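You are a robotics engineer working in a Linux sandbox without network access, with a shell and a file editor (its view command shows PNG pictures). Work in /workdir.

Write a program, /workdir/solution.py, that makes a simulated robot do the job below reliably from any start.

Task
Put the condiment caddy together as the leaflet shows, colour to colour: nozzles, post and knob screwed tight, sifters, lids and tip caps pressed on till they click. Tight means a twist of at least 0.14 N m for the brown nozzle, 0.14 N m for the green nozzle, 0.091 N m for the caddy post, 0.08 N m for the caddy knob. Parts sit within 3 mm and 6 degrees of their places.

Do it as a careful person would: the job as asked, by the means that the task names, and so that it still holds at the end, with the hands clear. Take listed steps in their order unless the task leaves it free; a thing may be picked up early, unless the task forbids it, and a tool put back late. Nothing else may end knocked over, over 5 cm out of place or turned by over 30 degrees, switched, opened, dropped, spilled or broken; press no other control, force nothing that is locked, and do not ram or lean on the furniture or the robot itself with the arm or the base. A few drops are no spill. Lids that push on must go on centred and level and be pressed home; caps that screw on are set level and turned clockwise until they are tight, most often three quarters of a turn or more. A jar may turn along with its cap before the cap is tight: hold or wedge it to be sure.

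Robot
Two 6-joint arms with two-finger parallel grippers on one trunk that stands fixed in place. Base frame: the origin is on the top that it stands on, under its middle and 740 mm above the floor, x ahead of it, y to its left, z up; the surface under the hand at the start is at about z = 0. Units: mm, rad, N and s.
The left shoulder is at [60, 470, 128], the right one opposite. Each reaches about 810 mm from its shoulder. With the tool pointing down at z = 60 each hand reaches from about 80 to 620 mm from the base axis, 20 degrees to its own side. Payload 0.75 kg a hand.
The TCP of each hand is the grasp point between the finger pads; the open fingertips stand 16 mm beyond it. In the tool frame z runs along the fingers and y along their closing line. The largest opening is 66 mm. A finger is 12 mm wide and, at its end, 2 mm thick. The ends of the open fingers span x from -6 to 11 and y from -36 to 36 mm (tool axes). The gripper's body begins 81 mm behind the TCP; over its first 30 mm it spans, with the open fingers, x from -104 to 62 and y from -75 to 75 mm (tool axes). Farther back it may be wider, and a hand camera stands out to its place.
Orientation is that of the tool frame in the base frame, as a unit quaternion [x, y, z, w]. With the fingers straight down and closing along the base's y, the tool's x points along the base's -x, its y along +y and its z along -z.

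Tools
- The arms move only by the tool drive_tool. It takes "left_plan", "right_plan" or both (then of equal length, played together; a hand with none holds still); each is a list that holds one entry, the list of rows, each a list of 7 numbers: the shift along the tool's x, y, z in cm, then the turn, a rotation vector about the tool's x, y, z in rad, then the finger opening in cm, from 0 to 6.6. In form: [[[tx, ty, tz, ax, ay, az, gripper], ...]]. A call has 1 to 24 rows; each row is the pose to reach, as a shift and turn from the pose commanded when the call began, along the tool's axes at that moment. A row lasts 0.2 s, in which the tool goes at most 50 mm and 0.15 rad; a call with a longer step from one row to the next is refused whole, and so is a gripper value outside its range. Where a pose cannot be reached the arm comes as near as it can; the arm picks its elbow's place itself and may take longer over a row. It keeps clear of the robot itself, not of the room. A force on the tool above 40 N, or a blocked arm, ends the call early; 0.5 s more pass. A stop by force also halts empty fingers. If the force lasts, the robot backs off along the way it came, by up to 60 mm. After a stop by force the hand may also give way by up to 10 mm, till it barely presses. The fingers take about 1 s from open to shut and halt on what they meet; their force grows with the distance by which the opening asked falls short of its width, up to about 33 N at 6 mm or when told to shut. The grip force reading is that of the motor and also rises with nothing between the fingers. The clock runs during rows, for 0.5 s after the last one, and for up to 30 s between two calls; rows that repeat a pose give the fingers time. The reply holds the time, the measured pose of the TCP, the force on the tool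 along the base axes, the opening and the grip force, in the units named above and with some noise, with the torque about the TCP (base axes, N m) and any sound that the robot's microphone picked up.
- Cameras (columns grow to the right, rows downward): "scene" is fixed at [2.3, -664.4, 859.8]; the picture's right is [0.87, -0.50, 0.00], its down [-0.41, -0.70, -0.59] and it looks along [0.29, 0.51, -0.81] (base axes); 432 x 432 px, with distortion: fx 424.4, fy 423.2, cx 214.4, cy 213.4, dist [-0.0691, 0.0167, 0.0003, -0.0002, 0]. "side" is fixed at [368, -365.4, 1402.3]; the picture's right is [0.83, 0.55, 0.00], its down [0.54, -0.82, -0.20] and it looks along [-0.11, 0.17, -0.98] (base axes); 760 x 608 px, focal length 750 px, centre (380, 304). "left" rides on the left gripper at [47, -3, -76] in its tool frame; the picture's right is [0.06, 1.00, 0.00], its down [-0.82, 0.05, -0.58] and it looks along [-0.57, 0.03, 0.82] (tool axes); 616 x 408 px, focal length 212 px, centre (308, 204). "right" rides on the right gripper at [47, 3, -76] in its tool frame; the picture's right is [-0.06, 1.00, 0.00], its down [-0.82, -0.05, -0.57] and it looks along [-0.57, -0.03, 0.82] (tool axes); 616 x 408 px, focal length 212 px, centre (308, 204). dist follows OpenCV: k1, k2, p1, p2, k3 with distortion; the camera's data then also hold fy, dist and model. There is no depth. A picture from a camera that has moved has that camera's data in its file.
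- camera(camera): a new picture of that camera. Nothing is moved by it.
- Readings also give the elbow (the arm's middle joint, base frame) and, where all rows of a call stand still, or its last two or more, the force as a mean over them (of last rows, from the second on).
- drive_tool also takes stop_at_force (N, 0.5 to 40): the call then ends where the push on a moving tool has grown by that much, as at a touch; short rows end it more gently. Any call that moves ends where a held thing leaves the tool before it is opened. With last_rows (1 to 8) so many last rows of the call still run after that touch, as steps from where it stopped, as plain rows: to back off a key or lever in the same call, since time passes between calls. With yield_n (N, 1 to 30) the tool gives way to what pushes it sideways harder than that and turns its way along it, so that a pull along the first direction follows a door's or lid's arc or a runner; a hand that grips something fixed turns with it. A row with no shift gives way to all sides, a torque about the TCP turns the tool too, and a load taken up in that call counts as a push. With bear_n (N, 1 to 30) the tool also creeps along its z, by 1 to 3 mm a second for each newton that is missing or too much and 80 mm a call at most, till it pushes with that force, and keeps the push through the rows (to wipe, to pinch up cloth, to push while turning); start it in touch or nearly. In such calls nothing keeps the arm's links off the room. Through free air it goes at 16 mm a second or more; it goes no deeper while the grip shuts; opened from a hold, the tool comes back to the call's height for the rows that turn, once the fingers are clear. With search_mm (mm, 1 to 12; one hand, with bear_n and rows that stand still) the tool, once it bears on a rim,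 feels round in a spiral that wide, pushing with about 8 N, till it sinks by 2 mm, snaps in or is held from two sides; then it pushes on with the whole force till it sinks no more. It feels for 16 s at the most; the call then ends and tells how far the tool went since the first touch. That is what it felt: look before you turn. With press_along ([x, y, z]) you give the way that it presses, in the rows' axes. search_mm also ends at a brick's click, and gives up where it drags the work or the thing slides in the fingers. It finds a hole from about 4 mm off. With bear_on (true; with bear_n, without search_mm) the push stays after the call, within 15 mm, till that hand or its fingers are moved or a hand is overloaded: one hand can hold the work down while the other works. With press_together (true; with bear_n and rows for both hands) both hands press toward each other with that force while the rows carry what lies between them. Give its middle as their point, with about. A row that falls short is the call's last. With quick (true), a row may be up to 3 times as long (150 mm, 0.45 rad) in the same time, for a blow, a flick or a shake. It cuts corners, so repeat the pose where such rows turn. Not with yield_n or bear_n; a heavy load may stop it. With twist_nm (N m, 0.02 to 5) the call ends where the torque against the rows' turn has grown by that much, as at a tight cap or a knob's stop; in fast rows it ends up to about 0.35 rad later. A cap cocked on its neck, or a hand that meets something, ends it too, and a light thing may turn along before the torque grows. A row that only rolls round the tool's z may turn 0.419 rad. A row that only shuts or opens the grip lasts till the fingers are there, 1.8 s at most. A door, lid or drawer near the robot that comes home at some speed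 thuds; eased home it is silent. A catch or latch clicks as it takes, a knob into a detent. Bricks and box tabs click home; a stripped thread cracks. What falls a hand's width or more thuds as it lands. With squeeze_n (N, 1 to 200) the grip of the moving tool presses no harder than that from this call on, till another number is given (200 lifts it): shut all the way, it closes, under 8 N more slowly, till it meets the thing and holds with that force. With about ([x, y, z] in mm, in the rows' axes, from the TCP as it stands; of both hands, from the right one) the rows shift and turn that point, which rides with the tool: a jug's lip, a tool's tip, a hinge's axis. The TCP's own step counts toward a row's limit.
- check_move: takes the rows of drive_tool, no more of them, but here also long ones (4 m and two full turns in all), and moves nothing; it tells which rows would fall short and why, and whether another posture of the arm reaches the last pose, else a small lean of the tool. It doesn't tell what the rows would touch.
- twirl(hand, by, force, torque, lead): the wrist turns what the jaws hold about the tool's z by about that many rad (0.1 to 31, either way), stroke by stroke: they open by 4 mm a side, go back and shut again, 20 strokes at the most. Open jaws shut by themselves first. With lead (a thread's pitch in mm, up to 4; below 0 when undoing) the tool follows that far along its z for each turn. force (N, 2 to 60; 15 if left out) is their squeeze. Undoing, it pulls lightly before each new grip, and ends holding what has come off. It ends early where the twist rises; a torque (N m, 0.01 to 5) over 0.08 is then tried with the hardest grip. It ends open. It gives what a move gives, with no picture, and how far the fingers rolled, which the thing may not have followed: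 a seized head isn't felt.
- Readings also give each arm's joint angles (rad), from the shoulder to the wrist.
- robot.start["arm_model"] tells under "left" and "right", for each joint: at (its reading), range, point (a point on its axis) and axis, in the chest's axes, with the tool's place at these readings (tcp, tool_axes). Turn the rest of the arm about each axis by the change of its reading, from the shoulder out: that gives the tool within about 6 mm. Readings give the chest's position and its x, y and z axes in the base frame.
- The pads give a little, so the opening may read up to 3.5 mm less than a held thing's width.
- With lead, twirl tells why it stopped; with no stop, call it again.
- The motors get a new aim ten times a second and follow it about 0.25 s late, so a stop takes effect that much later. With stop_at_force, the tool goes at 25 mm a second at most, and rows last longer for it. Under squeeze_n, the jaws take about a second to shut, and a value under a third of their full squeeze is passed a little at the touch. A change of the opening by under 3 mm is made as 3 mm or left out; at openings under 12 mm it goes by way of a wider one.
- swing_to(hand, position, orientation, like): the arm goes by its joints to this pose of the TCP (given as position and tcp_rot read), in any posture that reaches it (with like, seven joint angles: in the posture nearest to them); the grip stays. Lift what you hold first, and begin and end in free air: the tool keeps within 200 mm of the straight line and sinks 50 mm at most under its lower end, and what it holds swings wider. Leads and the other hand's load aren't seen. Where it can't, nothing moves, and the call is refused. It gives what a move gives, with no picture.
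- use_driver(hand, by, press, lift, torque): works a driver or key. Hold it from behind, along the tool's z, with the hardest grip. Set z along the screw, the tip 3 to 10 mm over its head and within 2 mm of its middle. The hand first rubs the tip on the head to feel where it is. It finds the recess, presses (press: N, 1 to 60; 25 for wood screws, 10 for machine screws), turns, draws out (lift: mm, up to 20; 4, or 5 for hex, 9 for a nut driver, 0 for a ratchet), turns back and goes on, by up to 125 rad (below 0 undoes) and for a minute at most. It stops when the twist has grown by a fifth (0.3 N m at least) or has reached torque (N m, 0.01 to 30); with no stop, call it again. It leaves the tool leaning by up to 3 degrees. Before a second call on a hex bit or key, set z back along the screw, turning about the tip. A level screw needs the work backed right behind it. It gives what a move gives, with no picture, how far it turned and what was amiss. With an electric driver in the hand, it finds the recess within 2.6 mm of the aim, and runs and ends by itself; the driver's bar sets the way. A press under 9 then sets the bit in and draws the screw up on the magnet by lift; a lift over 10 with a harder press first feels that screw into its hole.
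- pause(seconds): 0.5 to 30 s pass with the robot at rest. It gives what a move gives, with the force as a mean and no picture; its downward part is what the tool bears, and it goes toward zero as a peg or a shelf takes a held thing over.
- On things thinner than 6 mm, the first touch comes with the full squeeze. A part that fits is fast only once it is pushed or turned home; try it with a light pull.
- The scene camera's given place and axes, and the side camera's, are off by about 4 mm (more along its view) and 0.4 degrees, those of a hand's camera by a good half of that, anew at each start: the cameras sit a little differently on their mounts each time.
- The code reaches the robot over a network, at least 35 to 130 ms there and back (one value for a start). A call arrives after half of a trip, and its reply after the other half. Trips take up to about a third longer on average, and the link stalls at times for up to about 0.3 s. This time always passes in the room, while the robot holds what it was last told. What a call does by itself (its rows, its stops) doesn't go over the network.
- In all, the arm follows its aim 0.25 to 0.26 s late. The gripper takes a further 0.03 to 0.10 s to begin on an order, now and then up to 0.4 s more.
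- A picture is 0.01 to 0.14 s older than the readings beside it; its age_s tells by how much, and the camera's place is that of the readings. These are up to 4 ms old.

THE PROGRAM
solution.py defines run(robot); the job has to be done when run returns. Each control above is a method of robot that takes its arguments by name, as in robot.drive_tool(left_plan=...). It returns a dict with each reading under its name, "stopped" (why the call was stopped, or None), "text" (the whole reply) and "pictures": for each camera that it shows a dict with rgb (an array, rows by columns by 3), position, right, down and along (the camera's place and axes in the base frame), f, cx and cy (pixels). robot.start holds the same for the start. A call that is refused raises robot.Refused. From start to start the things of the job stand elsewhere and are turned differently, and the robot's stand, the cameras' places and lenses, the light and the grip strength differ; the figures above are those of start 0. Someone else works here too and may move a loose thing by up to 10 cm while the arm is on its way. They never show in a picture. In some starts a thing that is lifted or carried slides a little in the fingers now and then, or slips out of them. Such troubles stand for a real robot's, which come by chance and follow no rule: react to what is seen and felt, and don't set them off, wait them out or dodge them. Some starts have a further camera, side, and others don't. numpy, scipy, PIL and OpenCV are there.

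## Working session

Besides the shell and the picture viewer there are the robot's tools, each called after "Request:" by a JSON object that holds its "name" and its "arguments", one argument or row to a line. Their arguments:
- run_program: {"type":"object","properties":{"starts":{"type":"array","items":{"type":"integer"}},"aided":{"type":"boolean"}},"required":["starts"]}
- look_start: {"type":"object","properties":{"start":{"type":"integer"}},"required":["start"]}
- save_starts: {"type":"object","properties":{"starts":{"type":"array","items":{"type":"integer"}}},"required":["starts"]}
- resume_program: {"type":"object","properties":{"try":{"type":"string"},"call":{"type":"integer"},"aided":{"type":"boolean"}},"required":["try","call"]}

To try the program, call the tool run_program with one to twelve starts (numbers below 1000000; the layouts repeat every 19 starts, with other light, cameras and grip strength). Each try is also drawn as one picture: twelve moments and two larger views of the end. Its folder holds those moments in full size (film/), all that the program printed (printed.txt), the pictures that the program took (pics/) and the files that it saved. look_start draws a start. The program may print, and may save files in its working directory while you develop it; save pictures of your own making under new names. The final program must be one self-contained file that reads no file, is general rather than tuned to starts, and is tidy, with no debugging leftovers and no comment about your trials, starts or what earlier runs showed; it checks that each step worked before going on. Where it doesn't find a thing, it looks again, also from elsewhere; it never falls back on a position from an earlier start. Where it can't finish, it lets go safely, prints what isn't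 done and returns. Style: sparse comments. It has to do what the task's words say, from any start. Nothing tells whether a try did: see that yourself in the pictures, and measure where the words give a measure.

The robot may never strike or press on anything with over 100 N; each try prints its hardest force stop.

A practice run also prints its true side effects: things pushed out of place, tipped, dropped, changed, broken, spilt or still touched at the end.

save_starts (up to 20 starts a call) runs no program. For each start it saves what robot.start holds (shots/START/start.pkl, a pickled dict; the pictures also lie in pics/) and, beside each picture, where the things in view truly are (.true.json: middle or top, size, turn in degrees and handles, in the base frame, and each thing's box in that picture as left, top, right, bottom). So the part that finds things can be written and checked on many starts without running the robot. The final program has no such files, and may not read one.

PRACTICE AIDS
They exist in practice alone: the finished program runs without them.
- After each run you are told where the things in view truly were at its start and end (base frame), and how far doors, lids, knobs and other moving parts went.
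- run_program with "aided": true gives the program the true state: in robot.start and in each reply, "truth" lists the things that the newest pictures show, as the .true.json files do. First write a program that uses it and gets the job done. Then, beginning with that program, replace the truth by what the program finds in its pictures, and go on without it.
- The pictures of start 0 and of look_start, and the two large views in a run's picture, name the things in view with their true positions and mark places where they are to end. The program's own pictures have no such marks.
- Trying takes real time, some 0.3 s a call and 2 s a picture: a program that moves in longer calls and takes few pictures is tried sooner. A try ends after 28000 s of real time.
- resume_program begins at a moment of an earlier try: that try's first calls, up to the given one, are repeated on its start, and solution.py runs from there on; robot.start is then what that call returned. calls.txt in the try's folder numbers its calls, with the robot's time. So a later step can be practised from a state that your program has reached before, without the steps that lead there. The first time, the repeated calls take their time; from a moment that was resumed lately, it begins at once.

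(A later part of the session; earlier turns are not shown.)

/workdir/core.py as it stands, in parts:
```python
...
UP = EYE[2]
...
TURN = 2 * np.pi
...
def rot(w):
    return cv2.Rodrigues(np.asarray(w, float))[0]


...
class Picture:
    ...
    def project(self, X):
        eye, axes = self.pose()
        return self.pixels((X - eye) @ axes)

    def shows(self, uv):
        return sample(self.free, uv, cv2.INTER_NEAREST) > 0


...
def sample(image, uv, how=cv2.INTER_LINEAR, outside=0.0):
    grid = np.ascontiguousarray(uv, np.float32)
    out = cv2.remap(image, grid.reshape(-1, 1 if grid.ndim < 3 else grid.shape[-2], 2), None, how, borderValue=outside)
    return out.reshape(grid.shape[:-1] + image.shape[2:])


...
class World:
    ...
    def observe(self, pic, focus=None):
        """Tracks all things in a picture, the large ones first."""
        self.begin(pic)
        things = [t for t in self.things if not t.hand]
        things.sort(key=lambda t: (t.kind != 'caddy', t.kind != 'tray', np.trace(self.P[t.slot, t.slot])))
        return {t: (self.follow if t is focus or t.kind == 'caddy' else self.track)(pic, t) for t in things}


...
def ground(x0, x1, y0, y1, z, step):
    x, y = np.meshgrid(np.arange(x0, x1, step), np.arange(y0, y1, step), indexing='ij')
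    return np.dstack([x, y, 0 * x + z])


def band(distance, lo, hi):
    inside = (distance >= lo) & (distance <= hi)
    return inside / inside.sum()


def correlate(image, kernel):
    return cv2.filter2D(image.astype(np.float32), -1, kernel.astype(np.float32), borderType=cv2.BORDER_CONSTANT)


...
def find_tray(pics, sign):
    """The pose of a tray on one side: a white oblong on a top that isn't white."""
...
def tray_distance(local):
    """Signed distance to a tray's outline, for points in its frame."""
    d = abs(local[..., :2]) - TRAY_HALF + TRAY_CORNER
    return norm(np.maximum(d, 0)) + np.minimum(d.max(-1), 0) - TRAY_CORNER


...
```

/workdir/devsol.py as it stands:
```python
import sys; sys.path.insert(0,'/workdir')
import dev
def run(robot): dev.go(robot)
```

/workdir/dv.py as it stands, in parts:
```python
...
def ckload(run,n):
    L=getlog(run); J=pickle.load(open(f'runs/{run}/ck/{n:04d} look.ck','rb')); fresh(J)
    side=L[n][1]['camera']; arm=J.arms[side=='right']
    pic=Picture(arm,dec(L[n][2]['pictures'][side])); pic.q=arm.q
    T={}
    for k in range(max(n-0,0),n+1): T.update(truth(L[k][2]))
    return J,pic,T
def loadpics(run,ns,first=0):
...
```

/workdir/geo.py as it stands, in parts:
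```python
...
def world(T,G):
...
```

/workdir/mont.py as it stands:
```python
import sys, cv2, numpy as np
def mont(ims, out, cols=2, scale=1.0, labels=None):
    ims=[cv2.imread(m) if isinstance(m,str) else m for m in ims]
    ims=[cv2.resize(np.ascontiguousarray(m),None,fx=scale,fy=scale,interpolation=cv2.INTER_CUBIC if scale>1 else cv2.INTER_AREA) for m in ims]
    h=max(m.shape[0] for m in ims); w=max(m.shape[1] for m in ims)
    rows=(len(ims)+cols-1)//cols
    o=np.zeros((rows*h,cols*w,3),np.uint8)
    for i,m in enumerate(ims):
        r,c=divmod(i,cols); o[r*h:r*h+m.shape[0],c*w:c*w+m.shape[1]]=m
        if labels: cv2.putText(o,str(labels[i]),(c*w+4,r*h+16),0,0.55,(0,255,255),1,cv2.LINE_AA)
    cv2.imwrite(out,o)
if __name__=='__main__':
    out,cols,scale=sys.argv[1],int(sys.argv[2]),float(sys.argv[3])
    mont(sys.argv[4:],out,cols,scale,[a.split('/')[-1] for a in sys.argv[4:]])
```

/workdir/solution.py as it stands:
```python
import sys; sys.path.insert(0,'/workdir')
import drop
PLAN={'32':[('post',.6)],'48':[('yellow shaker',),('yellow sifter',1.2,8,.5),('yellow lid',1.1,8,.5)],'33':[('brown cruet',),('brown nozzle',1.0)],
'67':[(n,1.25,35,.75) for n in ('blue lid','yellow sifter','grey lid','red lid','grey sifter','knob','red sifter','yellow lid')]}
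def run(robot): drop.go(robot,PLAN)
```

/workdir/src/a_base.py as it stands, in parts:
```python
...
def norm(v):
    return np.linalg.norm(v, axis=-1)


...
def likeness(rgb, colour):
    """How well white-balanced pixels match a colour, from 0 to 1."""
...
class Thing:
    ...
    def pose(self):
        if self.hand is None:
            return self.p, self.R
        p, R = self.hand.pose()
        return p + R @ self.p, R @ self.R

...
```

```bash
cd /workdir; cat drop.py; cat tw.py; cat lg.sh; cat dv.py; df -h /workdir | tail -1; du -sh runs
```

```text
import sys,os; sys.path.insert(0,'/workdir')
import dev, numpy as np
from core import *
def show(name): print('   truth',name,[{k:v for k,v in t.items() if k in('centre','tilt','yaw','axis')} for k,t in dev.G['robot'].truth.items() if k==name])
def drop(J,part,lean,h=6,pre=0,spot=None,k=0):
    J.bring_near()
    for _ in range(3):
        if part not in J.world.things: J.search(part)
        g=J.plan_grip(part,J.arms,[pre,-pre]) or J.plan_grip(part,J.arms,[pre,-pre],-3)
        if not g: raise Trouble('no grip for the test')
        if J.grasp(g): break
    arm=g.arm; J.lift(arm,part); room=Room(J.world); opts=[]
    spots=[spot] if spot is not None else [np.array([x,y*arm.sign,0.]) for x in (150,200,250,300,350) for y in (0,60,120,200,280)]
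    for s in spots:
        s=s.copy(); s[2]=floor_at(J.world,s)
        for yaw in YAWS[::2]:
            for l in ({lean,-lean}):
                R=tool(yaw,l); b=thing_balls(part,R@part.p,R@part.R); mid=R@(part.p+part.R[:,2]*part.height/2)
                p=s-mid*[1,1,0]+(h-(b[:,2]-b[:,3]).min())*UP
                if pre and (R@part.R)[2,2]>-.2: continue
                if all(arm.reaches(arm.solve(at,R),-.03) for at in (p,p+60*UP)):
                    gap=min(room.clearance(hand_balls(60),[(p,R)])[0]*3,room.gaps(s+5*UP)-part.height/2)
                    opts.append((gap,p,R))
    opts.sort(key=lambda o:-o[0])
    for gap,p,R in opts[k:k+8]:
        try: travel(J.world,arm,p,R); break
        except Trouble as e: print('   ',e)
    arm.grip(60); arm.send([arm.aim]*8); print('dropped',part.name,round(gap),arm.sounds[-1:]); J.look(arm); show(part.name)
    raise Trouble('dropped')
class Enough(Exception): pass
def go(robot,PLAN,cap=330):
    look=Bench.look
    def look2(J,*a):
        if dev.G['robot'].n>cap: raise Enough
        return look(J,*a)
    Bench.look=look2
    def exp(J):
        for name,*how in PLAN[os.getcwd().split('start')[-1]]:
            part=[t for t in J.parts if t.name==name][0]
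            if how: J.attempt(partial(drop,J,part,*how),1)
            if not(part.base is J.caddy or part.base.done):
                with suppress(Trouble):
                    J.search(part); arm=max(J.arms,key=lambda a:a.spare(part.p)); arm.opening=55
                    for z,yaw in ((90,0),(50,0),(50,1)): J.view(arm,part.p+z*UP,yaw,part)
                continue
            J.attempt(partial(J.install,part),2,lambda:part.done)
            if not part.done: print('FAILED',name)
            show(name)
        J.attempt(J.review,1)
    dev.go(robot,only=exp)
import re,sys,glob
# tightening readings, troubles and other events of runs
for run in sorted(sum((glob.glob('runs/'+a+'*') for a in sys.argv[1:]),[])):
    print('==',run[5:]); cur=''; on=False; T=[]; low=0; row=[]
    for l in open(run+'/log.txt'):
        if '=== install' in l: cur=l.split('install ')[1].strip(); low=0; ins=False
        if '> insert' in l: ins=True
        if '> lower' in l and ins: low+=1
        if re.search(r'> (click|screw)',l) or 'seated' in l:
            if ins and low>1: print('  ',l.split()[0],cur,'pecks',low)
            ins=False
        if '> tighten' in l: on=True; T=[]
        m=re.search(r'q6 (\S+) F \[(.*?)\] T (\S+)',l)
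        if on and m: T.append(m.group(3)); F=m.group(2).split()[2]
        if '= tighten' in l: on=False; print('  ',l.split()[0],cur,'F',F,' '.join(T),l.split()[-1])
        if re.search('TROUBLE|RECAPT|leant|> search|crack|thud|stopped.*force on|> recover',l): print('  ',re.sub(' +',' ',l.strip())[:200])
#!/bin/bash
# lg.sh run from to [pattern to keep]
awk -v a=$2 -v b=$3 '$1>=a && $1<=b' runs/$1/log.txt | grep -E "${4:-.}" | grep -v "> park" | sed -E 's/^ *([0-9]+) +[0-9.]+ +/\1 /; s/ +/ /g' | cut -c1-${5:-170}
# offline helpers
import numpy as np, cv2, types, time, sys
import core
from core import *
from dev0 import read_log, dec
from mont import mont
np.set_printoptions(suppress=True,precision=2,linewidth=200)
def overlay(world,pic,sc=2,things=None):
    im=cv2.resize((np.clip(pic.plain*200,0,255)).astype(np.uint8)[...,::-1],None,fx=sc,fy=sc,interpolation=cv2.INTER_CUBIC)
    c=cv2.findContours(cv2.resize(1-pic.free,None,fx=sc,fy=sc,interpolation=cv2.INTER_NEAREST),cv2.RETR_LIST,cv2.CHAIN_APPROX_SIMPLE)[0]
    cv2.drawContours(im,c,-1,(0,160,255),1)
    for t in things or world.things:
        if t.hand not in (None,pic.arm): continue
        p,R=world.pose_in(pic,t)
        e=Edges(pic,t,p,R,[o for o in world.things if o is not t and o.pieces],np.zeros((6,6)))
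        if e.count<10: continue
        m=e.match(np.zeros(6),.9).max(1)
        for u,k in zip(e.uv,m): cv2.circle(im,tuple(((u+.5)*sc*16-8).astype(int)),14,(255,0,255) if k>.4 else (255,255,0),-1,cv2.LINE_AA,4)
    return im
def truth(rep):
    out={}
    for t in rep.get('truth') or []:
        w=t['name'].split(); n='caddy' if 'caddy' in w and len(w)==2 and w[1]=='caddy' else w[0]+' '+('tip cap' if w[-1]=='cap' else w[-1])
        out[n]=t
    return out
def offline(run):
    L=read_log(run); st=dict(L[0][2]); st['pictures']={k:dec(v) for k,v in st['pictures'].items()}
    robot=types.SimpleNamespace(start=st); arms={s:Arm(robot,s) for s in('left','right')}
    return L,arms,World(list(arms.values()))
import pickle, glob
_L={}
def getlog(run):
    if run not in _L: _L[run]=read_log('runs/'+run)
    return _L[run]
def fresh(J):
    J.world.__dict__.setdefault('lost',set()); J.__dict__.setdefault('blocked',[])
    for t in J.world.things+J.parts:
        n=Thing(t.kind,t.colour)
        t.__dict__.pop('extent',0)
        for k,v in n.__dict__.items():
            if k in('pieces','radius','height','extent') or k not in t.__dict__: t.__dict__[k]=v
        if t in J.parts: t.__dict__.pop('spec',0); t.__dict__.setdefault('missed',[]); t.__dict__.setdefault('searches',0)
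def looks(run):
    return sorted(int(f.split('/')[-1][:4]) for f in glob.glob(f'runs/{run}/ck/* look.ck'))
def ckload(run,n):
    L=getlog(run); J=pickle.load(open(f'runs/{run}/ck/{n:04d} look.ck','rb')); fresh(J)
    side=L[n][1]['camera']; arm=J.arms[side=='right']
    pic=Picture(arm,dec(L[n][2]['pictures'][side])); pic.q=arm.q
    T={}
    for k in range(max(n-0,0),n+1): T.update(truth(L[k][2]))
    return J,pic,T
def loadpics(run,ns,first=0):
    L=getlog(run); pics=[]
    J=pickle.load(open(f'runs/{run}/ck/{ns[-1]:04d} look.ck','rb')); fresh(J)
    for n in ns:
        K=pickle.load(open(f'runs/{run}/ck/{n:04d} look.ck','rb')); e=L[n-first]; side=e[1]['camera']; arm=J.arms[side=='right']; a=K.arms[side=='right']
        arm.q,arm.width=a.q,a.width
        pic=Picture(arm,dec(e[2]['pictures'][side])); pic.q=a.q; J.world.observe(pic); pics.append(pic)
    return J,pics
/dev/vda        252G  6.9G   75G   9% /
5.1G	runs
```

```bash
cd /workdir; cp devsol.py solution.py; python3 -c "import core"; cp -r src src_v4
```

```text
(no output)
```

Request:
{"name": "run_program", "arguments": {
  "starts": [113,102,101,109],
  "aided": false
}}

```text
start 113: the program ran to its end; ended at 5206 s after 2570 calls; force stops 0; side effects: none; picture: runs/034_start113/film.png
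truly, at the start (base frame, mm): condiment caddy middle [337.0, -133.0, 16.0], turned -94.0 degrees; blue salt shaker middle [424.0, 240.0, 38.0], turned -102.0 degrees; grey pepper shaker middle [434.0, -367.0, 38.0], turned 156.0 degrees; brown soy sauce cruet middle [424.0, -450.0, 59.0], turned -114.0 degrees; red chilli shaker middle [380.0, 177.0, 38.0], turned -2.0 degrees; yellow garlic shaker middle [350.0, -520.0, 38.0], turned -78.0 degrees; green vinegar cruet middle [422.0, 51.0, 59.0], turned -30.0 degrees; blue sifter middle [258.0, -378.0, 11.0], turned 73.0 degrees; blue shaker lid middle [276.0, 100.0, 14.0], turned 90.0 degrees; grey sifter middle [276.0, 170.0, 11.0], turned 90.0 degrees; grey shaker lid middle [361.0, -320.0, 14.0], turned -53.0 degrees; brown nozzle middle [261.0, 42.0, 22.0], turned 74.0 degrees; brown tip cap middle [276.0, -450.0, 17.0], turned 90.0 degrees; red sifter middle [350.0, -450.0, 11.0], turned 90.0 degrees; red shaker lid middle [276.0, -310.0, 14.0], turned 90.0 degrees; yellow sifter middle [338.0, 92.0, 11.0], turned -176.0 degrees
truly, at the end (base frame, mm): condiment caddy middle [336.0, -134.0, 16.0], turned -95.0 degrees; blue salt shaker middle [429.0, 245.0, 38.0], turned -102.0 degrees; grey pepper shaker middle [282.0, -159.0, 50.0], turned -87.0 degrees; brown soy sauce cruet middle [386.0, -169.0, 71.0], turned -133.0 degrees; red chilli shaker middle [437.0, 175.0, 38.0], turned 0.0 degrees; yellow garlic shaker middle [341.0, -74.0, 50.0], turned -78.0 degrees; green vinegar cruet middle [391.0, -108.0, 71.0], turned -103.0 degrees; blue sifter middle [258.0, -378.0, 11.0], turned 73.0 degrees; blue shaker lid middle [281.0, 105.0, 14.0], turned 90.0 degrees; grey sifter middle [281.0, 175.0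, 11.0], turned 90.0 degrees; grey shaker lid middle [361.0, -320.0, 14.0], turned -53.0 degrees; brown nozzle middle [386.0, -169.0, 132.0], turned 89.0 degrees; brown tip cap middle [386.0, -169.0, 142.0], turned 90.0 degrees; red sifter middle [350.0, -450.0, 11.0], turned 90.0 degrees; red shaker lid middle [276.0, -310.0, 14.0], turned 90.0 degrees; yellow sifter middle [343.0, 97.0, 11.0], turned -176.0 degrees
missing after survey ['red shaker', 'blue shaker', 'yellow sifter', 'grey sifter', 'yellow lid', 'blue lid', 'green cruet', 'brown nozzle', 'green tip cap', 'knob']
yellow shaker seated; calls 24-50 t 76 off [-0.1  0.1  0.1]
Setback: the red shaker was not found.
Setback: the red shaker was not found.
Setback: the red shaker was not found.
Setback: the red shaker was not found.
Setback: the red shaker was not found.
grey shaker seated; calls 234-262 t 482 off [0.1 0.9 0.1]
Setback: the blue shaker was not found.
Setback: the blue shaker was not found.
Setback: the blue shaker was not found.
Setback: the blue shaker was not found.
Setback: the blue shaker was not found.
Setback: the yellow sifter was not found.
Setback: the yellow sifter was not found.
Setback: the yellow sifter was not found.
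Setback: the yellow sifter was not found.
Setback: the yellow sifter was not found.
Setback: the grey sifter was not found.
Setback: the grey sifter was not found.
Setback: no hand can get at the grey sifter.
Setback: the grey sifter was not found.
Setback: the grey sifter was not found.
green cruet seated; calls 1559-1623 t 3226 off [0.  0.7 0. ]
brown cruet seated; calls 1623-1650 t 3259 off [-1.  -0.8  0. ]
green nozzle seated; calls 1650-1717 t 3346 off [-0.1  0.1  0.2]
brown nozzle seated; calls 1717-1811 t 3490 off [-0.1  0.1  0.3]
Setback: the green tip cap could not be stood up within reach.
green tip cap seated; calls 1856-1953 t 3649 off [ 0.  -0.1  0.1]
brown tip cap seated; calls 1953-1987 t 3687 off [ 0.1 -0.1  0.2]
post seated; calls 1989-2063 t 3800 off [ 0. -0. -0.]
Setback: the knob was not found.
Setback: the knob was not found.
Setback: the knob was not found.
Setback: the knob was not found.
Setback: the knob was not found.
Not done: red shaker, blue shaker, yellow sifter, red sifter, grey sifter, blue sifter, yellow lid, red lid, grey lid, blue lid, knob.
cpu 773

start 102: the program ran to its end; ended at 1389 s after 1089 calls; force stops 0; side effects: none; picture: runs/034_start102/film.png
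truly, at the start (base frame, mm): condiment caddy middle [296.0, 58.0, 16.0], turned -95.0 degrees; blue salt shaker middle [374.0, 440.0, 38.0], turned -102.0 degrees; grey pepper shaker middle [374.0, -180.0, 38.0], turned -78.0 degrees; brown soy sauce cruet middle [374.0, -250.0, 59.0], turned -114.0 degrees; red chilli shaker middle [232.0, 279.0, 38.0], turned 130.0 degrees; yellow garlic shaker middle [300.0, -320.0, 38.0], turned -78.0 degrees; green vinegar cruet middle [374.0, 300.0, 59.0], turned -66.0 degrees; blue sifter middle [226.0, -180.0, 11.0], turned 90.0 degrees; blue shaker lid middle [358.0, 226.0, 14.0], turned 164.0 degrees; grey sifter middle [210.0, 377.0, 11.0], turned 32.0 degrees; grey shaker lid middle [300.0, -110.0, 14.0], turned 90.0 degrees; brown nozzle middle [203.0, 214.0, 22.0], turned -113.0 degrees; brown tip cap middle [282.0, -204.0, 13.0], turned -118.0 degrees; red sifter middle [300.0, -250.0, 11.0], turned 90.0 degrees; red shaker lid middle [223.0, -100.0, 14.0], turned 39.0 degrees; yellow sifter middle [300.0, 300.0, 11.0], turned 90.0 degrees
truly, at the end (base frame, mm): condiment caddy middle [295.0, 60.0, 16.0], turned -97.0 degrees; blue salt shaker middle [247.0, 95.0, 50.0], turned -58.0 degrees; grey pepper shaker middle [239.0, 36.0, 50.0], turned -20.0 degrees; brown soy sauce cruet middle [342.0, 24.0, 71.0], turned -138.0 degrees; red chilli shaker middle [289.0, -1.0, 50.0], turned 131.0 degrees; yellow garlic shaker middle [302.0, 119.0, 50.0], turned -78.0 degrees; green vinegar cruet middle [350.0, 84.0, 71.0], turned -158.0 degrees; blue sifter middle [247.0, 95.0, 81.0], turned 89.0 degrees; blue shaker lid middle [247.0, 95.0, 87.0], turned 148.0 degrees; grey sifter middle [239.0, 36.0, 81.0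], turned 15.0 degrees; grey shaker lid middle [239.0, 36.0, 87.0], turned 44.0 degrees; brown nozzle middle [342.0, 24.0, 132.0], turned -135.0 degrees; brown tip cap middle [342.0, 24.0, 142.0], turned -31.0 degrees; red sifter middle [289.0, -1.0, 81.0], turned 102.0 degrees; red shaker lid middle [289.0, -1.0, 87.0], turned -82.0 degrees; yellow sifter middle [302.0, 119.0, 81.0], turned 105.0 degrees
missing after survey []
yellow shaker seated; calls 22-67 t 96 off [ 0.  -0.9  0.1]
red shaker seated; calls 67-92 t 126 off [-0.3  0.3  0. ]
grey shaker seated; calls 92-119 t 162 off [0.1 0.6 0.1]
blue shaker seated; calls 119-150 t 197 off [-0.1 -1.1  0. ]
yellow sifter seated; calls 150-186 t 234 off [0. 0. 0.]
red sifter seated; calls 186-227 t 278 off [-0.1 -0.1 -0.2]
grey sifter seated; calls 227-263 t 318 off [0.2 0.  0.2]
blue sifter seated; calls 263-326 t 389 off [-0.1 -0.2 -0.1]
yellow lid seated; calls 326-353 t 417 off [ 0.1 -0.   0.1]
red lid seated; calls 353-381 t 453 off [ 0.  -0.   0.3]
grey lid seated; calls 381-411 t 485 off [ 0.1 -0.1  0.3]
blue lid seated; calls 411-454 t 530 off [-0.1  0.2  0.2]
green cruet seated; calls 454-479 t 559 off [ 0.  -0.8  0. ]
brown cruet seated; calls 479-537 t 632 off [ 0.5 -0.9  0. ]
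green nozzle seated; calls 537-628 t 748 off [0.1 0.  0.1]
Setback: the fingers did not close on the brown nozzle.
brown nozzle seated; calls 638-716 t 872 off [-0.1 -0.1  0. ]
green tip cap seated; calls 716-795 t 983 off [ 0.  -0.   0.1]
brown tip cap seated; calls 795-877 t 1089 off [ 0.  -0.1  0.1]
post seated; calls 879-986 t 1239 off [-0.  -0.   0.1]
knob seated; calls 986-1086 t 1383 off [-0.   0.   0.1]
The caddy is put together.
cpu 79

start 101: the program ran to its end; ended at 1386 s after 1104 calls; force stops 0; side effects: none; picture: runs/034_start101/film.png
truly, at the start (base frame, mm): condiment caddy middle [347.0, 3.0, 16.0], turned -86.0 degrees; blue salt shaker middle [424.0, 390.0, 38.0], turned -102.0 degrees; grey pepper shaker middle [424.0, -230.0, 38.0], turned -78.0 degrees; brown soy sauce cruet middle [424.0, -300.0, 59.0], turned -114.0 degrees; red chilli shaker middle [350.0, 320.0, 38.0], turned -78.0 degrees; yellow garlic shaker middle [350.0, -370.0, 38.0], turned -78.0 degrees; green vinegar cruet middle [425.0, 296.0, 59.0], turned -147.0 degrees; blue sifter middle [276.0, -230.0, 11.0], turned 90.0 degrees; blue shaker lid middle [434.0, 170.0, 14.0], turned -167.0 degrees; grey sifter middle [259.0, 314.0, 11.0], turned 147.0 degrees; grey shaker lid middle [367.0, -163.0, 14.0], turned -36.0 degrees; brown nozzle middle [265.0, 233.0, 22.0], turned -1.0 degrees; brown tip cap middle [276.0, -300.0, 17.0], turned 90.0 degrees; red sifter middle [350.0, -300.0, 11.0], turned 90.0 degrees; red shaker lid middle [276.0, -160.0, 14.0], turned 90.0 degrees; yellow sifter middle [350.0, 250.0, 11.0], turned 90.0 degrees
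truly, at the end (base frame, mm): condiment caddy middle [310.0, 22.0, 16.0], turned -96.0 degrees; blue salt shaker middle [263.0, 56.0, 50.0], turned -58.0 degrees; grey pepper shaker middle [255.0, -3.0, 50.0], turned -19.0 degrees; brown soy sauce cruet middle [359.0, -14.0, 71.0], turned -140.0 degrees; red chilli shaker middle [304.0, -38.0, 50.0], turned -79.0 degrees; yellow garlic shaker middle [318.0, 82.0, 50.0], turned -78.0 degrees; green vinegar cruet middle [364.0, 46.0, 71.0], turned 130.0 degrees; blue sifter middle [263.0, 56.0, 81.0], turned 89.0 degrees; blue shaker lid middle [263.0, 56.0, 87.0], turned -92.0 degrees; grey sifter middle [255.0, -3.0, 81.0], turned 147.0 degrees; grey shaker lid middle [255.0, -3.0, 87.0], turned 173.0 degrees; brown nozzle middle [359.0, -14.0, 132.0], turned -52.0 degrees; brown tip cap middle [359.0, -14.0, 142.0], turned 90.0 degrees; red shaker lid middle [304.0, -38.0, 87.0], turned 120.0 degrees; yellow sifter middle [318.0, 82.0, 81.0], turned 90.0 degrees; yellow shaker lid middle [318.0, 82.0, 87.0], turned 59.0 degrees
missing after survey []
yellow shaker seated; calls 22-96 t 131 off [-0.4 -0.3  0.1]
red shaker seated; calls 96-146 t 192 off [0.5 0.1 0. ]
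grey shaker seated; calls 146-175 t 230 off [-0.1 -0.8  0.1]
blue shaker seated; calls 175-205 t 266 off [ 0.  -0.6  0. ]
yellow sifter seated; calls 205-242 t 305 off [0.1 0.1 0.2]
red sifter seated; calls 242-283 t 356 off [-0.1 -0.2 -0.1]
grey sifter seated; calls 283-322 t 400 off [0.2 0.  0.2]
blue sifter seated; calls 322-390 t 469 off [-0.1 -0.2 -0. ]
yellow lid seated; calls 390-432 t 513 off [0.3 0.  0.3]
red lid seated; calls 432-463 t 548 off [0.  0.  0.3]
grey lid seated; calls 463-493 t 585 off [ 0.  -0.   0.3]
blue lid seated; calls 493-528 t 626 off [-0.1  0.2  0.2]
green cruet seated; calls 528-558 t 660 off [-0.4 -0.5  0. ]
brown cruet seated; calls 558-593 t 702 off [-0.9 -0.4  0. ]
green nozzle seated; calls 593-681 t 814 off [0.1 0.1 0.1]
brown nozzle seated; calls 681-784 t 945 off [-0.1  0.1  0.2]
green tip cap seated; calls 784-837 t 1019 off [ 0.1 -0.   0.1]
brown tip cap seated; calls 837-869 t 1055 off [ 0.1 -0.   0.2]
post seated; calls 878-985 t 1220 off [-0.1  0.   0. ]
knob seated; calls 985-1097 t 1374 off [-0.  -0.   0.1]
The caddy is put together.
cpu 76

start 109: the program ran to its end; ended at 1273 s after 1025 calls; force stops 0; side effects: none; picture: runs/034_start109/film.png
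truly, at the start (base frame, mm): condiment caddy middle [290.0, 73.0, 16.0], turned -87.0 degrees; blue salt shaker middle [374.0, 440.0, 38.0], turned -102.0 degrees; grey pepper shaker middle [363.0, -176.0, 38.0], turned -128.0 degrees; brown soy sauce cruet middle [374.0, -250.0, 59.0], turned -114.0 degrees; red chilli shaker middle [300.0, 370.0, 38.0], turned -78.0 degrees; yellow garlic shaker middle [300.0, -320.0, 38.0], turned -78.0 degrees; green vinegar cruet middle [378.0, 346.0, 59.0], turned -154.0 degrees; blue sifter middle [226.0, -180.0, 11.0], turned 90.0 degrees; blue shaker lid middle [226.0, 300.0, 14.0], turned 90.0 degrees; grey sifter middle [226.0, 370.0, 11.0], turned 90.0 degrees; grey shaker lid middle [300.0, -110.0, 14.0], turned 90.0 degrees; brown nozzle middle [299.0, 274.0, 22.0], turned -15.0 degrees; brown tip cap middle [226.0, -250.0, 17.0], turned 90.0 degrees; red sifter middle [300.0, -250.0, 11.0], turned 90.0 degrees; red shaker lid middle [226.0, -110.0, 14.0], turned 90.0 degrees; yellow sifter middle [368.0, 229.0, 11.0], turned -101.0 degrees
truly, at the end (base frame, mm): condiment caddy middle [288.0, 74.0, 16.0], turned -88.0 degrees; blue salt shaker middle [235.0, 103.0, 50.0], turned -43.0 degrees; grey pepper shaker middle [238.0, 42.0, 50.0], turned -69.0 degrees; brown soy sauce cruet middle [341.0, 45.0, 71.0], turned -131.0 degrees; red chilli shaker middle [290.0, 14.0, 50.0], turned -79.0 degrees; yellow garlic shaker middle [284.0, 134.0, 50.0], turned -79.0 degrees; green vinegar cruet middle [338.0, 106.0, 71.0], turned 120.0 degrees; blue sifter middle [235.0, 103.0, 81.0], turned 88.0 degrees; blue shaker lid middle [235.0, 103.0, 87.0], turned 134.0 degrees; grey sifter middle [238.0, 42.0, 81.0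], turned 89.0 degrees; grey shaker lid middle [238.0, 42.0, 87.0], turned 134.0 degrees; brown nozzle middle [341.0, 45.0, 132.0], turned -175.0 degrees; brown tip cap middle [341.0, 45.0, 142.0], turned 89.0 degrees; red sifter middle [290.0, 14.0, 81.0], turned 104.0 degrees; red shaker lid middle [290.0, 14.0, 87.0], turned 120.0 degrees; yellow sifter middle [284.0, 134.0, 81.0], turned -102.0 degrees
missing after survey []
yellow shaker seated; calls 22-74 t 101 off [ 0.4 -0.7  0.1]
red shaker seated; calls 74-106 t 136 off [ 0.6 -0.6  0. ]
grey shaker seated; calls 106-137 t 176 off [0.6 0.6 0.1]
blue shaker seated; calls 137-168 t 212 off [-0.8  0.6  0. ]
yellow sifter seated; calls 168-200 t 246 off [-0.1  0.2 -0.2]
red sifter seated; calls 200-235 t 285 off [ 0.2 -0.   0.2]
grey sifter seated; calls 235-266 t 321 off [-0.1 -0.2 -0.1]
blue sifter seated; calls 266-318 t 381 off [0.2 0.  0.2]
yellow lid seated; calls 318-350 t 416 off [-0.1  0.1  0.2]
red lid seated; calls 350-380 t 450 off [0.1 0.  0.1]
grey lid seated; calls 380-413 t 485 off [0.1 0.  0.1]
blue lid seated; calls 413-444 t 521 off [0.  0.  0.3]
green cruet seated; calls 444-473 t 553 off [-0.2 -0.3  0. ]
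brown cruet seated; calls 473-527 t 621 off [-1.1 -0.5  0. ]
green nozzle seated; calls 527-615 t 733 off [0.1 0.1 0.3]
brown nozzle seated; calls 615-686 t 819 off [0.  0.  0.1]
green tip cap seated; calls 686-757 t 918 off [ 0.  -0.   0.1]
brown tip cap seated; calls 757-811 t 979 off [ 0.  -0.1  0.1]
post seated; calls 813-915 t 1120 off [-0.1 -0.   0.1]
knob seated; calls 915-1022 t 1266 off [-0.1  0.   0.1]
The caddy is put together.
cpu 72
```

```bash
cd /workdir; ./lg.sh 034_start113 0 24 "" 220 | head -60; ls runs/034_start113/ov | head -12
```

```text
1 r 10 [ 318.8 -435.7 249.6] tilt [-0.2 -0.2] q6 0.14 F [1.9 1.5 1.5] T -0.02 w 66.1 
2 l 4 [283.8 165. 286.1] tilt [0. 0.2] q6 -0.94 F [ 2.3 -2.5 2.9] T -0.04 w 66.1 
4 l 6 [329.8 82.1 288.4] tilt [-0.2 0.4] q6 -0.96 F [-4. 5.4 -3.3] T 0.02 w 66.1 
6 l 7 [278. 155.9 256. ] tilt [0.1 0.2] q6 -0.97 F [ 2.8 -3. 1.4] T -0.02 w 66.1 
7 LOOK {'caddy': 0.56}
8 l 9 [325.9 160.5 253. ] tilt [-0.4 0.2] q6 0.02 F [-2.5 1.5 -1.6] T 0.06 w 66.1 
9 LOOK {'caddy': 0.47}
10 l 9 [391.1 97.8 253.9] tilt [-0.1 -0. ] q6 -0.86 F [-4.4 5.4 -2.5] T -0.03 w 66.1 
11 LOOK {'caddy': 0.64}
12 l 9 [366.1 195.7 257.1] tilt [-0.2 0.1] q6 -1.65 F [ 2.8 -2.7 1.7] T -0.05 w 66.1 
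13 LOOK {}
14 l 9 [321.2 439.9 251.2] tilt [ 0.5 -0.1] q6 -0.14 F [ 2.5 -0.2 1.1] T 0.02 w 66.1 
15 r 9 [ 289.6 -166.9 288.6] tilt [-0.1 -0.3] q6 0.93 F [-1.5 -3.2 -2.5] T 0.06 w 66.1 
17 r 8 [ 263.5 -424.1 253.9] tilt [ 0.3 -0.1] q6 0.22 F [2.1 0.8 2.3] T -0.04 w 66.1 
18 LOOK {'caddy': 0.74}
19 r 9 [ 330.5 -440.9 253.8] tilt [-0.4 -0.1] q6 -0.78 F [-1.6 0. -2. ] T -0.07 w 66.1 
20 LOOK {'caddy': 0.53}
21 r 9 [ 396.9 -375.1 255. ] tilt [-0. 0.2] q6 0.28 F [-2. -1.2 -1.3] T 0.07 w 66.1 
22 LOOK {'caddy': 0.73}
23 r 9 [ 372.6 -473. 255.5] tilt [0.1 0.1] q6 0.90 F [ 2.8 -0.2 1.1] T 0.03 w 66.1 
24 LOOK {}
24 > adopt brown cruet [ 426. -454. 4.] ..
24 > adopt yellow shaker [ 351. -523. 4.] ..
24 > adopt green nozzle [ 351. -382. 4.] ..
24 > adopt red sifter [ 351. -454. 4.] ..
24 > adopt blue sifter [ 258. -382. 4.] ..
24 > adopt red lid [ 279. -313. 4.] ..
24 > adopt grey lid [ 363. -325. 4.] ..
24 > adopt brown tip cap [ 276. -454. 4.] ..
24 > adopt grey shaker [ 438. -370. 4.] ..
24 > adopt post [ 429. -310. 4.] ..
24 errors [array([-0.4, 0.1, -0.5, 0.2, -1. , 1.3]), array([ 0.2, 0.1, -0.6, -1.7, 0.5, -0.9])]
24 caddy [ 339.5 -135.9 16. ] [ 0. -0. 1.] 
24 tray [ 351.7 -418.1 5.6] [ 0. -0. 1.] 
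24 brown cruet [ 425.6 -453.8 59. ] [-0. 0. 1.] 
24 yellow shaker [ 351.1 -523.7 38. ] [-0. 0. 1.] 
24 green nozzle [ 351.7 -383.4 21.6] [-0. -0. 1.] 
24 red sifter [ 351.5 -453.4 10.7] [-0. 0. 1.] 
24 blue sifter [ 259.5 -380.8 10.8] [-0. -0. 1.] 
24 red lid [ 277.9 -313. 14.2] [-0. -0. 1.] 
24 grey lid [ 363.1 -323.4 14.1] [-0. 0. 1.] 
24 brown tip cap [ 277.3 -452.9 16.4] [0. 0. 1.] 
24 grey shaker [ 436.1 -370.7 38. ] [-0. 0. 1.] 
24 post [ 428. -312.1 87.6] [ 0. -0. 1.] 
24 socket [ 429.1 -309.8 21.5] [ 0. -0. 1.] 
24 === install yellow shaker
24 > good_grip yellow shaker
24 = good_grip Grip(right,yellow shaker,yaw 0.00,lean 0.00,open 55)
24 > grasp Grip(right,yellow shaker,yaw 0.00,lean 0.00,open 55)
0007.jpg
0009.jpg
0011.jpg
0013.jpg
0018.jpg
0020.jpg
0022.jpg
0024.jpg
0026.jpg
0028.jpg
0033.jpg
0035.jpg
```

View /workdir/runs/034_start113/film.png

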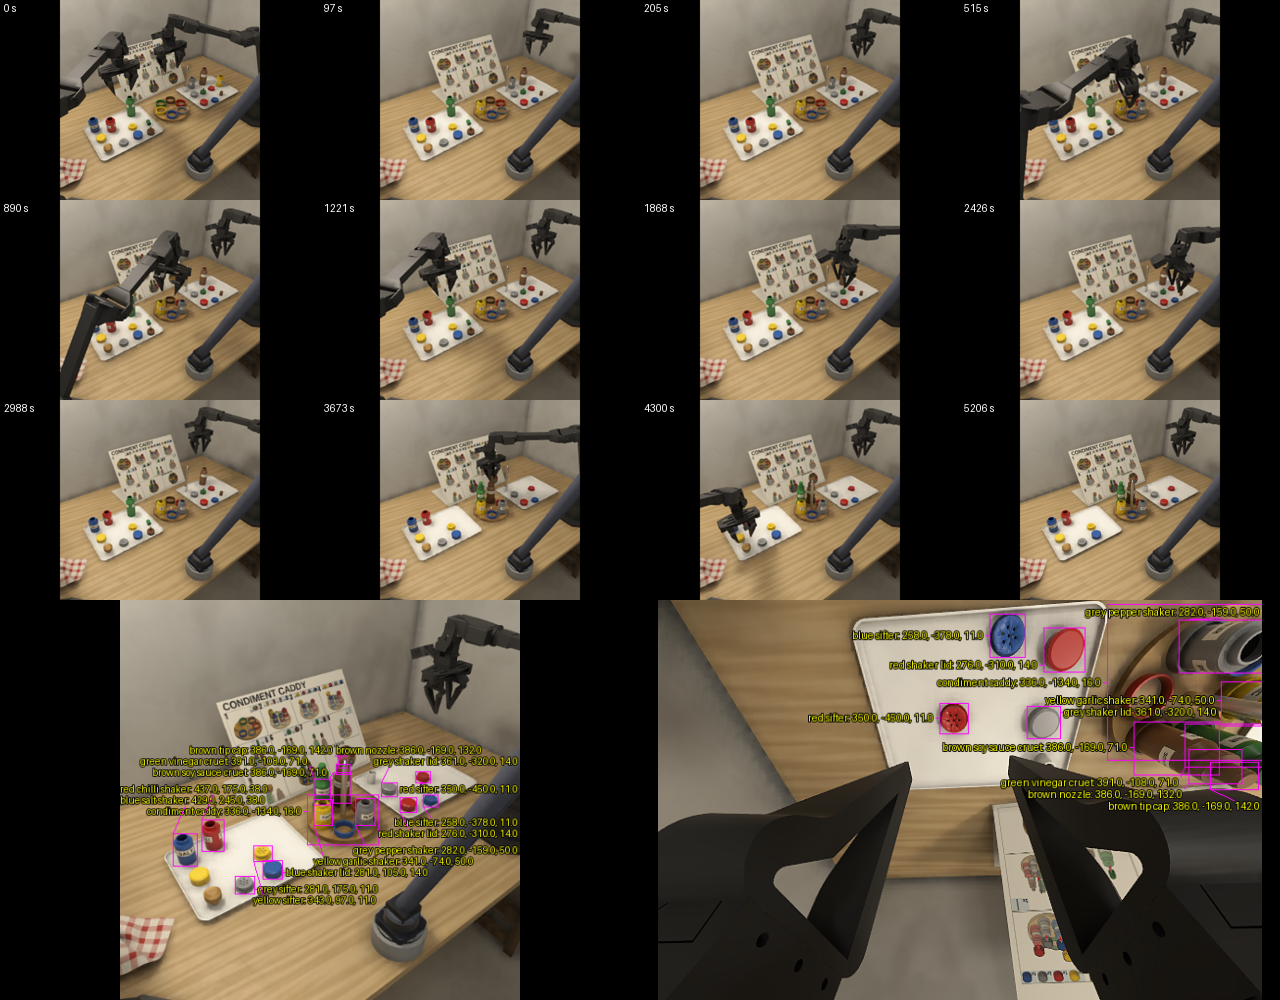

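```bash
cd /workdir; python3 mont.py v/a.png 2 0.55 runs/034_start113/ov/0007.jpg runs/034_start113/ov/0009.jpg runs/034_start113/ov/0011.jpg runs/034_start113/ov/0013.jpg; ls runs/034_start113/pics | head -8; cat t40.py | head -40
```

```text
000_left.json
000_left.png
000_right.json
000_right.png
000_scene.json
000_scene.png
000_side.json
000_side.png
from dv import *
import os
for run in sys.argv[1:]:
    f=glob.glob(f'runs/{run}/ck/* survey.ck')[0]; n=int(os.path.basename(f)[:4])
    J=pickle.load(open(f,'rb')); fresh(J); L=getlog(run); pics=[]
    for k in [k for k in looks(run) if k<=n]:
        K=pickle.load(open(f'runs/{run}/ck/{k:04d} look.ck','rb')); side=L[k][1]['camera']; arm=J.arms[side=='right']; a=K.arms[side=='right']
        arm.q,arm.width=a.q,a.width
        pic=Picture(arm,dec(L[k][2]['pictures'][side])); pic.q=a.q; J.world.observe(pic); pics.append(pic)
    b=[t for t in J.parts if t.name=='post'][0]; p0=b.p; J.world.things=[t for t in J.world.things if t is not b and t.kind!='socket']
    g=J.floor(); c=candidates(J.world,pics,b,g[g[:,2]==TRAY_FLOOR])
    print(run,p0.round(),[(round(s,2),p.round()[:2].tolist()) for s,p,R in c])
```

View /workdir/v/a.png

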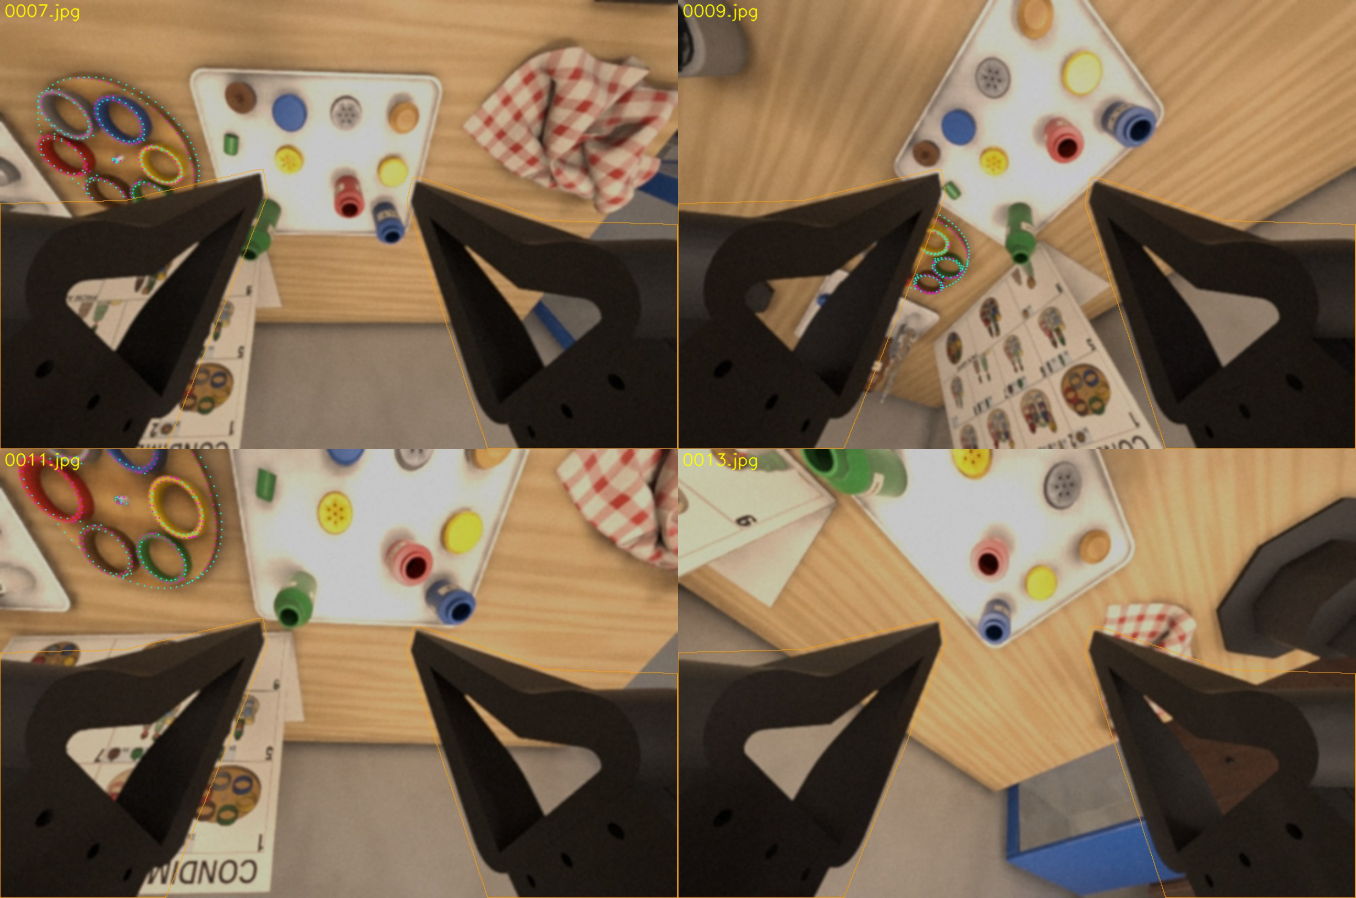

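```bash
cd /workdir; cat > t49.py <<'E'
from dv import *
run='034_start113'
for n in (7,9,11,13):
    J,pic,T=ckload(run,n); J.world.observe(pic)
    print(n,J.caddy.p.round(1),np.degrees(pic.arm.errors[:6]).round(1),pic.arm.errors[6:9].round(1),pic.arm.casts)
J,pics=loadpics(run,[7,9,11,13])
grid = ground(-100, 760, -800, 800, 9, 4.0)
total, seen = 0, 0; ims=[]
for pic in pics:
    uv = pic.project(grid); rgb = sample(pic.plain, uv)
    shown = pic.shows(uv) & (norm(grid - pic.pose()[0]) < 640) & (rgb.max(2) > 0.25)
    total = total + shown * (2 * likeness(rgb, 'white') - 1); seen = seen + shown
    ims.append(np.hstack([np.clip(rgb[...,::-1]*200,0,255),np.dstack([shown*(2*likeness(rgb,'white')-1)*127+127]*3)]))
white = total / np.maximum(seen, 1)
for yaw in np.arange(-TURN / 24, TURN / 24+.01, TURN / 72):
    d = tray_distance(ground(-208, 209, -208, 209, 0, 4.0) @ rot(UP * yaw))
    scores = correlate(white, (band(d, -14, 0) - band(d, 0, 14) + band(d, -999, 0)) / 3)
    scores[(grid[..., 1] < 0) | (grid[..., 0] > 480)] = 0
    print(round(yaw,2),scores.max(),grid.reshape(-1,3)[scores.argmax()])
cv2.imwrite('v/a.png',np.vstack(ims).astype(np.uint8))
print(find_tray(pics,1))
E
OMP_NUM_THREADS=1 python3 t49.py
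```

```text
7 [ 346.1 -133.8    0. ] [ 0.2  0.  -0.5  0.1 -1.2  1.2] [-0.1  0.1 -2.1] [array([1., 1., 1.], dtype=float32), array([1., 1., 1.], dtype=float32), array([1.01, 1.01, 0.98], dtype=float32), array([1.01, 1.01, 0.98], dtype=float32)]
9 [ 345.8 -132.5    0. ] [ 0.3 -0.1 -0.5  0.1 -1.   1.3] [-0.1  0.1 -2.4] [array([1., 1., 1.], dtype=float32), array([1., 1., 1.], dtype=float32), array([1.01, 1.01, 0.98], dtype=float32), array([1.01, 1.01, 0.98], dtype=float32), array([1.01, 1.01, 0.98], dtype=float32)]
11 [ 345.9 -132.8    0. ] [ 0.2 -0.  -0.5  0.1 -1.   1.3] [-0.1  0.1 -2. ] [array([1., 1., 1.], dtype=float32), array([1., 1., 1.], dtype=float32), array([1.01, 1.01, 0.98], dtype=float32), array([1.01, 1.01, 0.98], dtype=float32), array([1., 1., 1.], dtype=float32)]
13 [ 345.9 -132.8    0. ] [ 0.2 -0.  -0.5  0.1 -1.   1.3] [-0.1  0.1 -2. ] [array([1., 1., 1.], dtype=float32), array([1., 1., 1.], dtype=float32), array([1.01, 1.01, 0.98], dtype=float32), array([1.01, 1.01, 0.98], dtype=float32), array([1., 1., 1.], dtype=float32)]
-0.26 0.07279726 [344. 132.   9.]
-0.17 0.115700796 [348. 132.   9.]
-0.09 0.14978845 [352. 140.   9.]
0.0 0.18483032 [356. 144.   9.]
0.09 0.15252799 [356. 136.   9.]
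0.17 0.12648426 [356. 136.   9.]
0.26 0.082505636 [360. 136.   9.]
None
```

View /workdir/v/a.png

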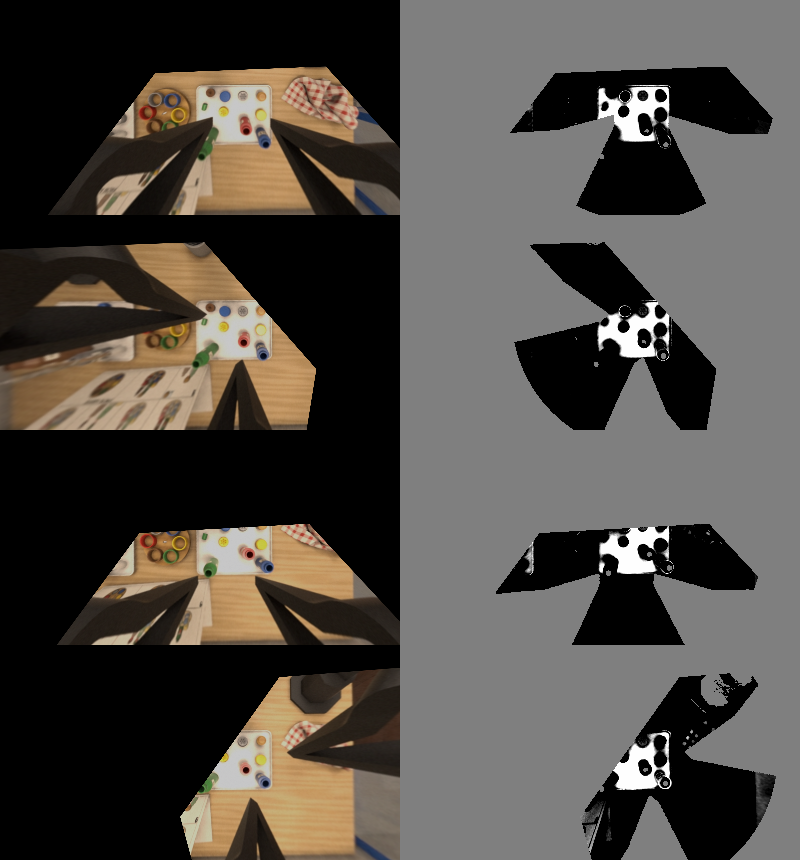

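```bash
cd /workdir; ls shots | wc -l; ls shots | tr '\n' ' '; ls runs/034_start113/pics | sed -n 9,14p; python3 - <<'E'
import cv2,numpy as np,glob
f=sorted(glob.glob('runs/034_start113/pics/*_left.png'))[3]; print(f)
im=cv2.imread(f)[...,::-1]
for x,y in((310,130),(300,70),(190,75),(380,200),(100,30),(300,350),(215,300)): print((x,y),im[y-1:y+2,x-1:x+2].reshape(-1,3).mean(0).round())
print((im.max(2)>=250).mean(),(im.min(2)>=250).mean())
cv2.imwrite('v/a.png',cv2.resize(im[...,::-1],None,fx=1.6,fy=1.6))
E
```

```text
19
0 1 10 11 12 13 14 15 16 17 18 2 3 4 5 6 7 8 9 003_left.json
003_left.png
006_left.json
006_left.png
008_left.json
008_left.png
runs/034_start113/pics/008_left.png
(310, 130) [255. 255. 255.]
(300, 70) [250. 227. 199.]
(190, 75) [254. 254. 227.]
(380, 200) [91. 69. 46.]
(100, 30) [235. 182. 119.]
(300, 350) [179. 155. 129.]
(215, 300) [255. 225. 188.]
0.13162878787878787 0.012529443595620067
```

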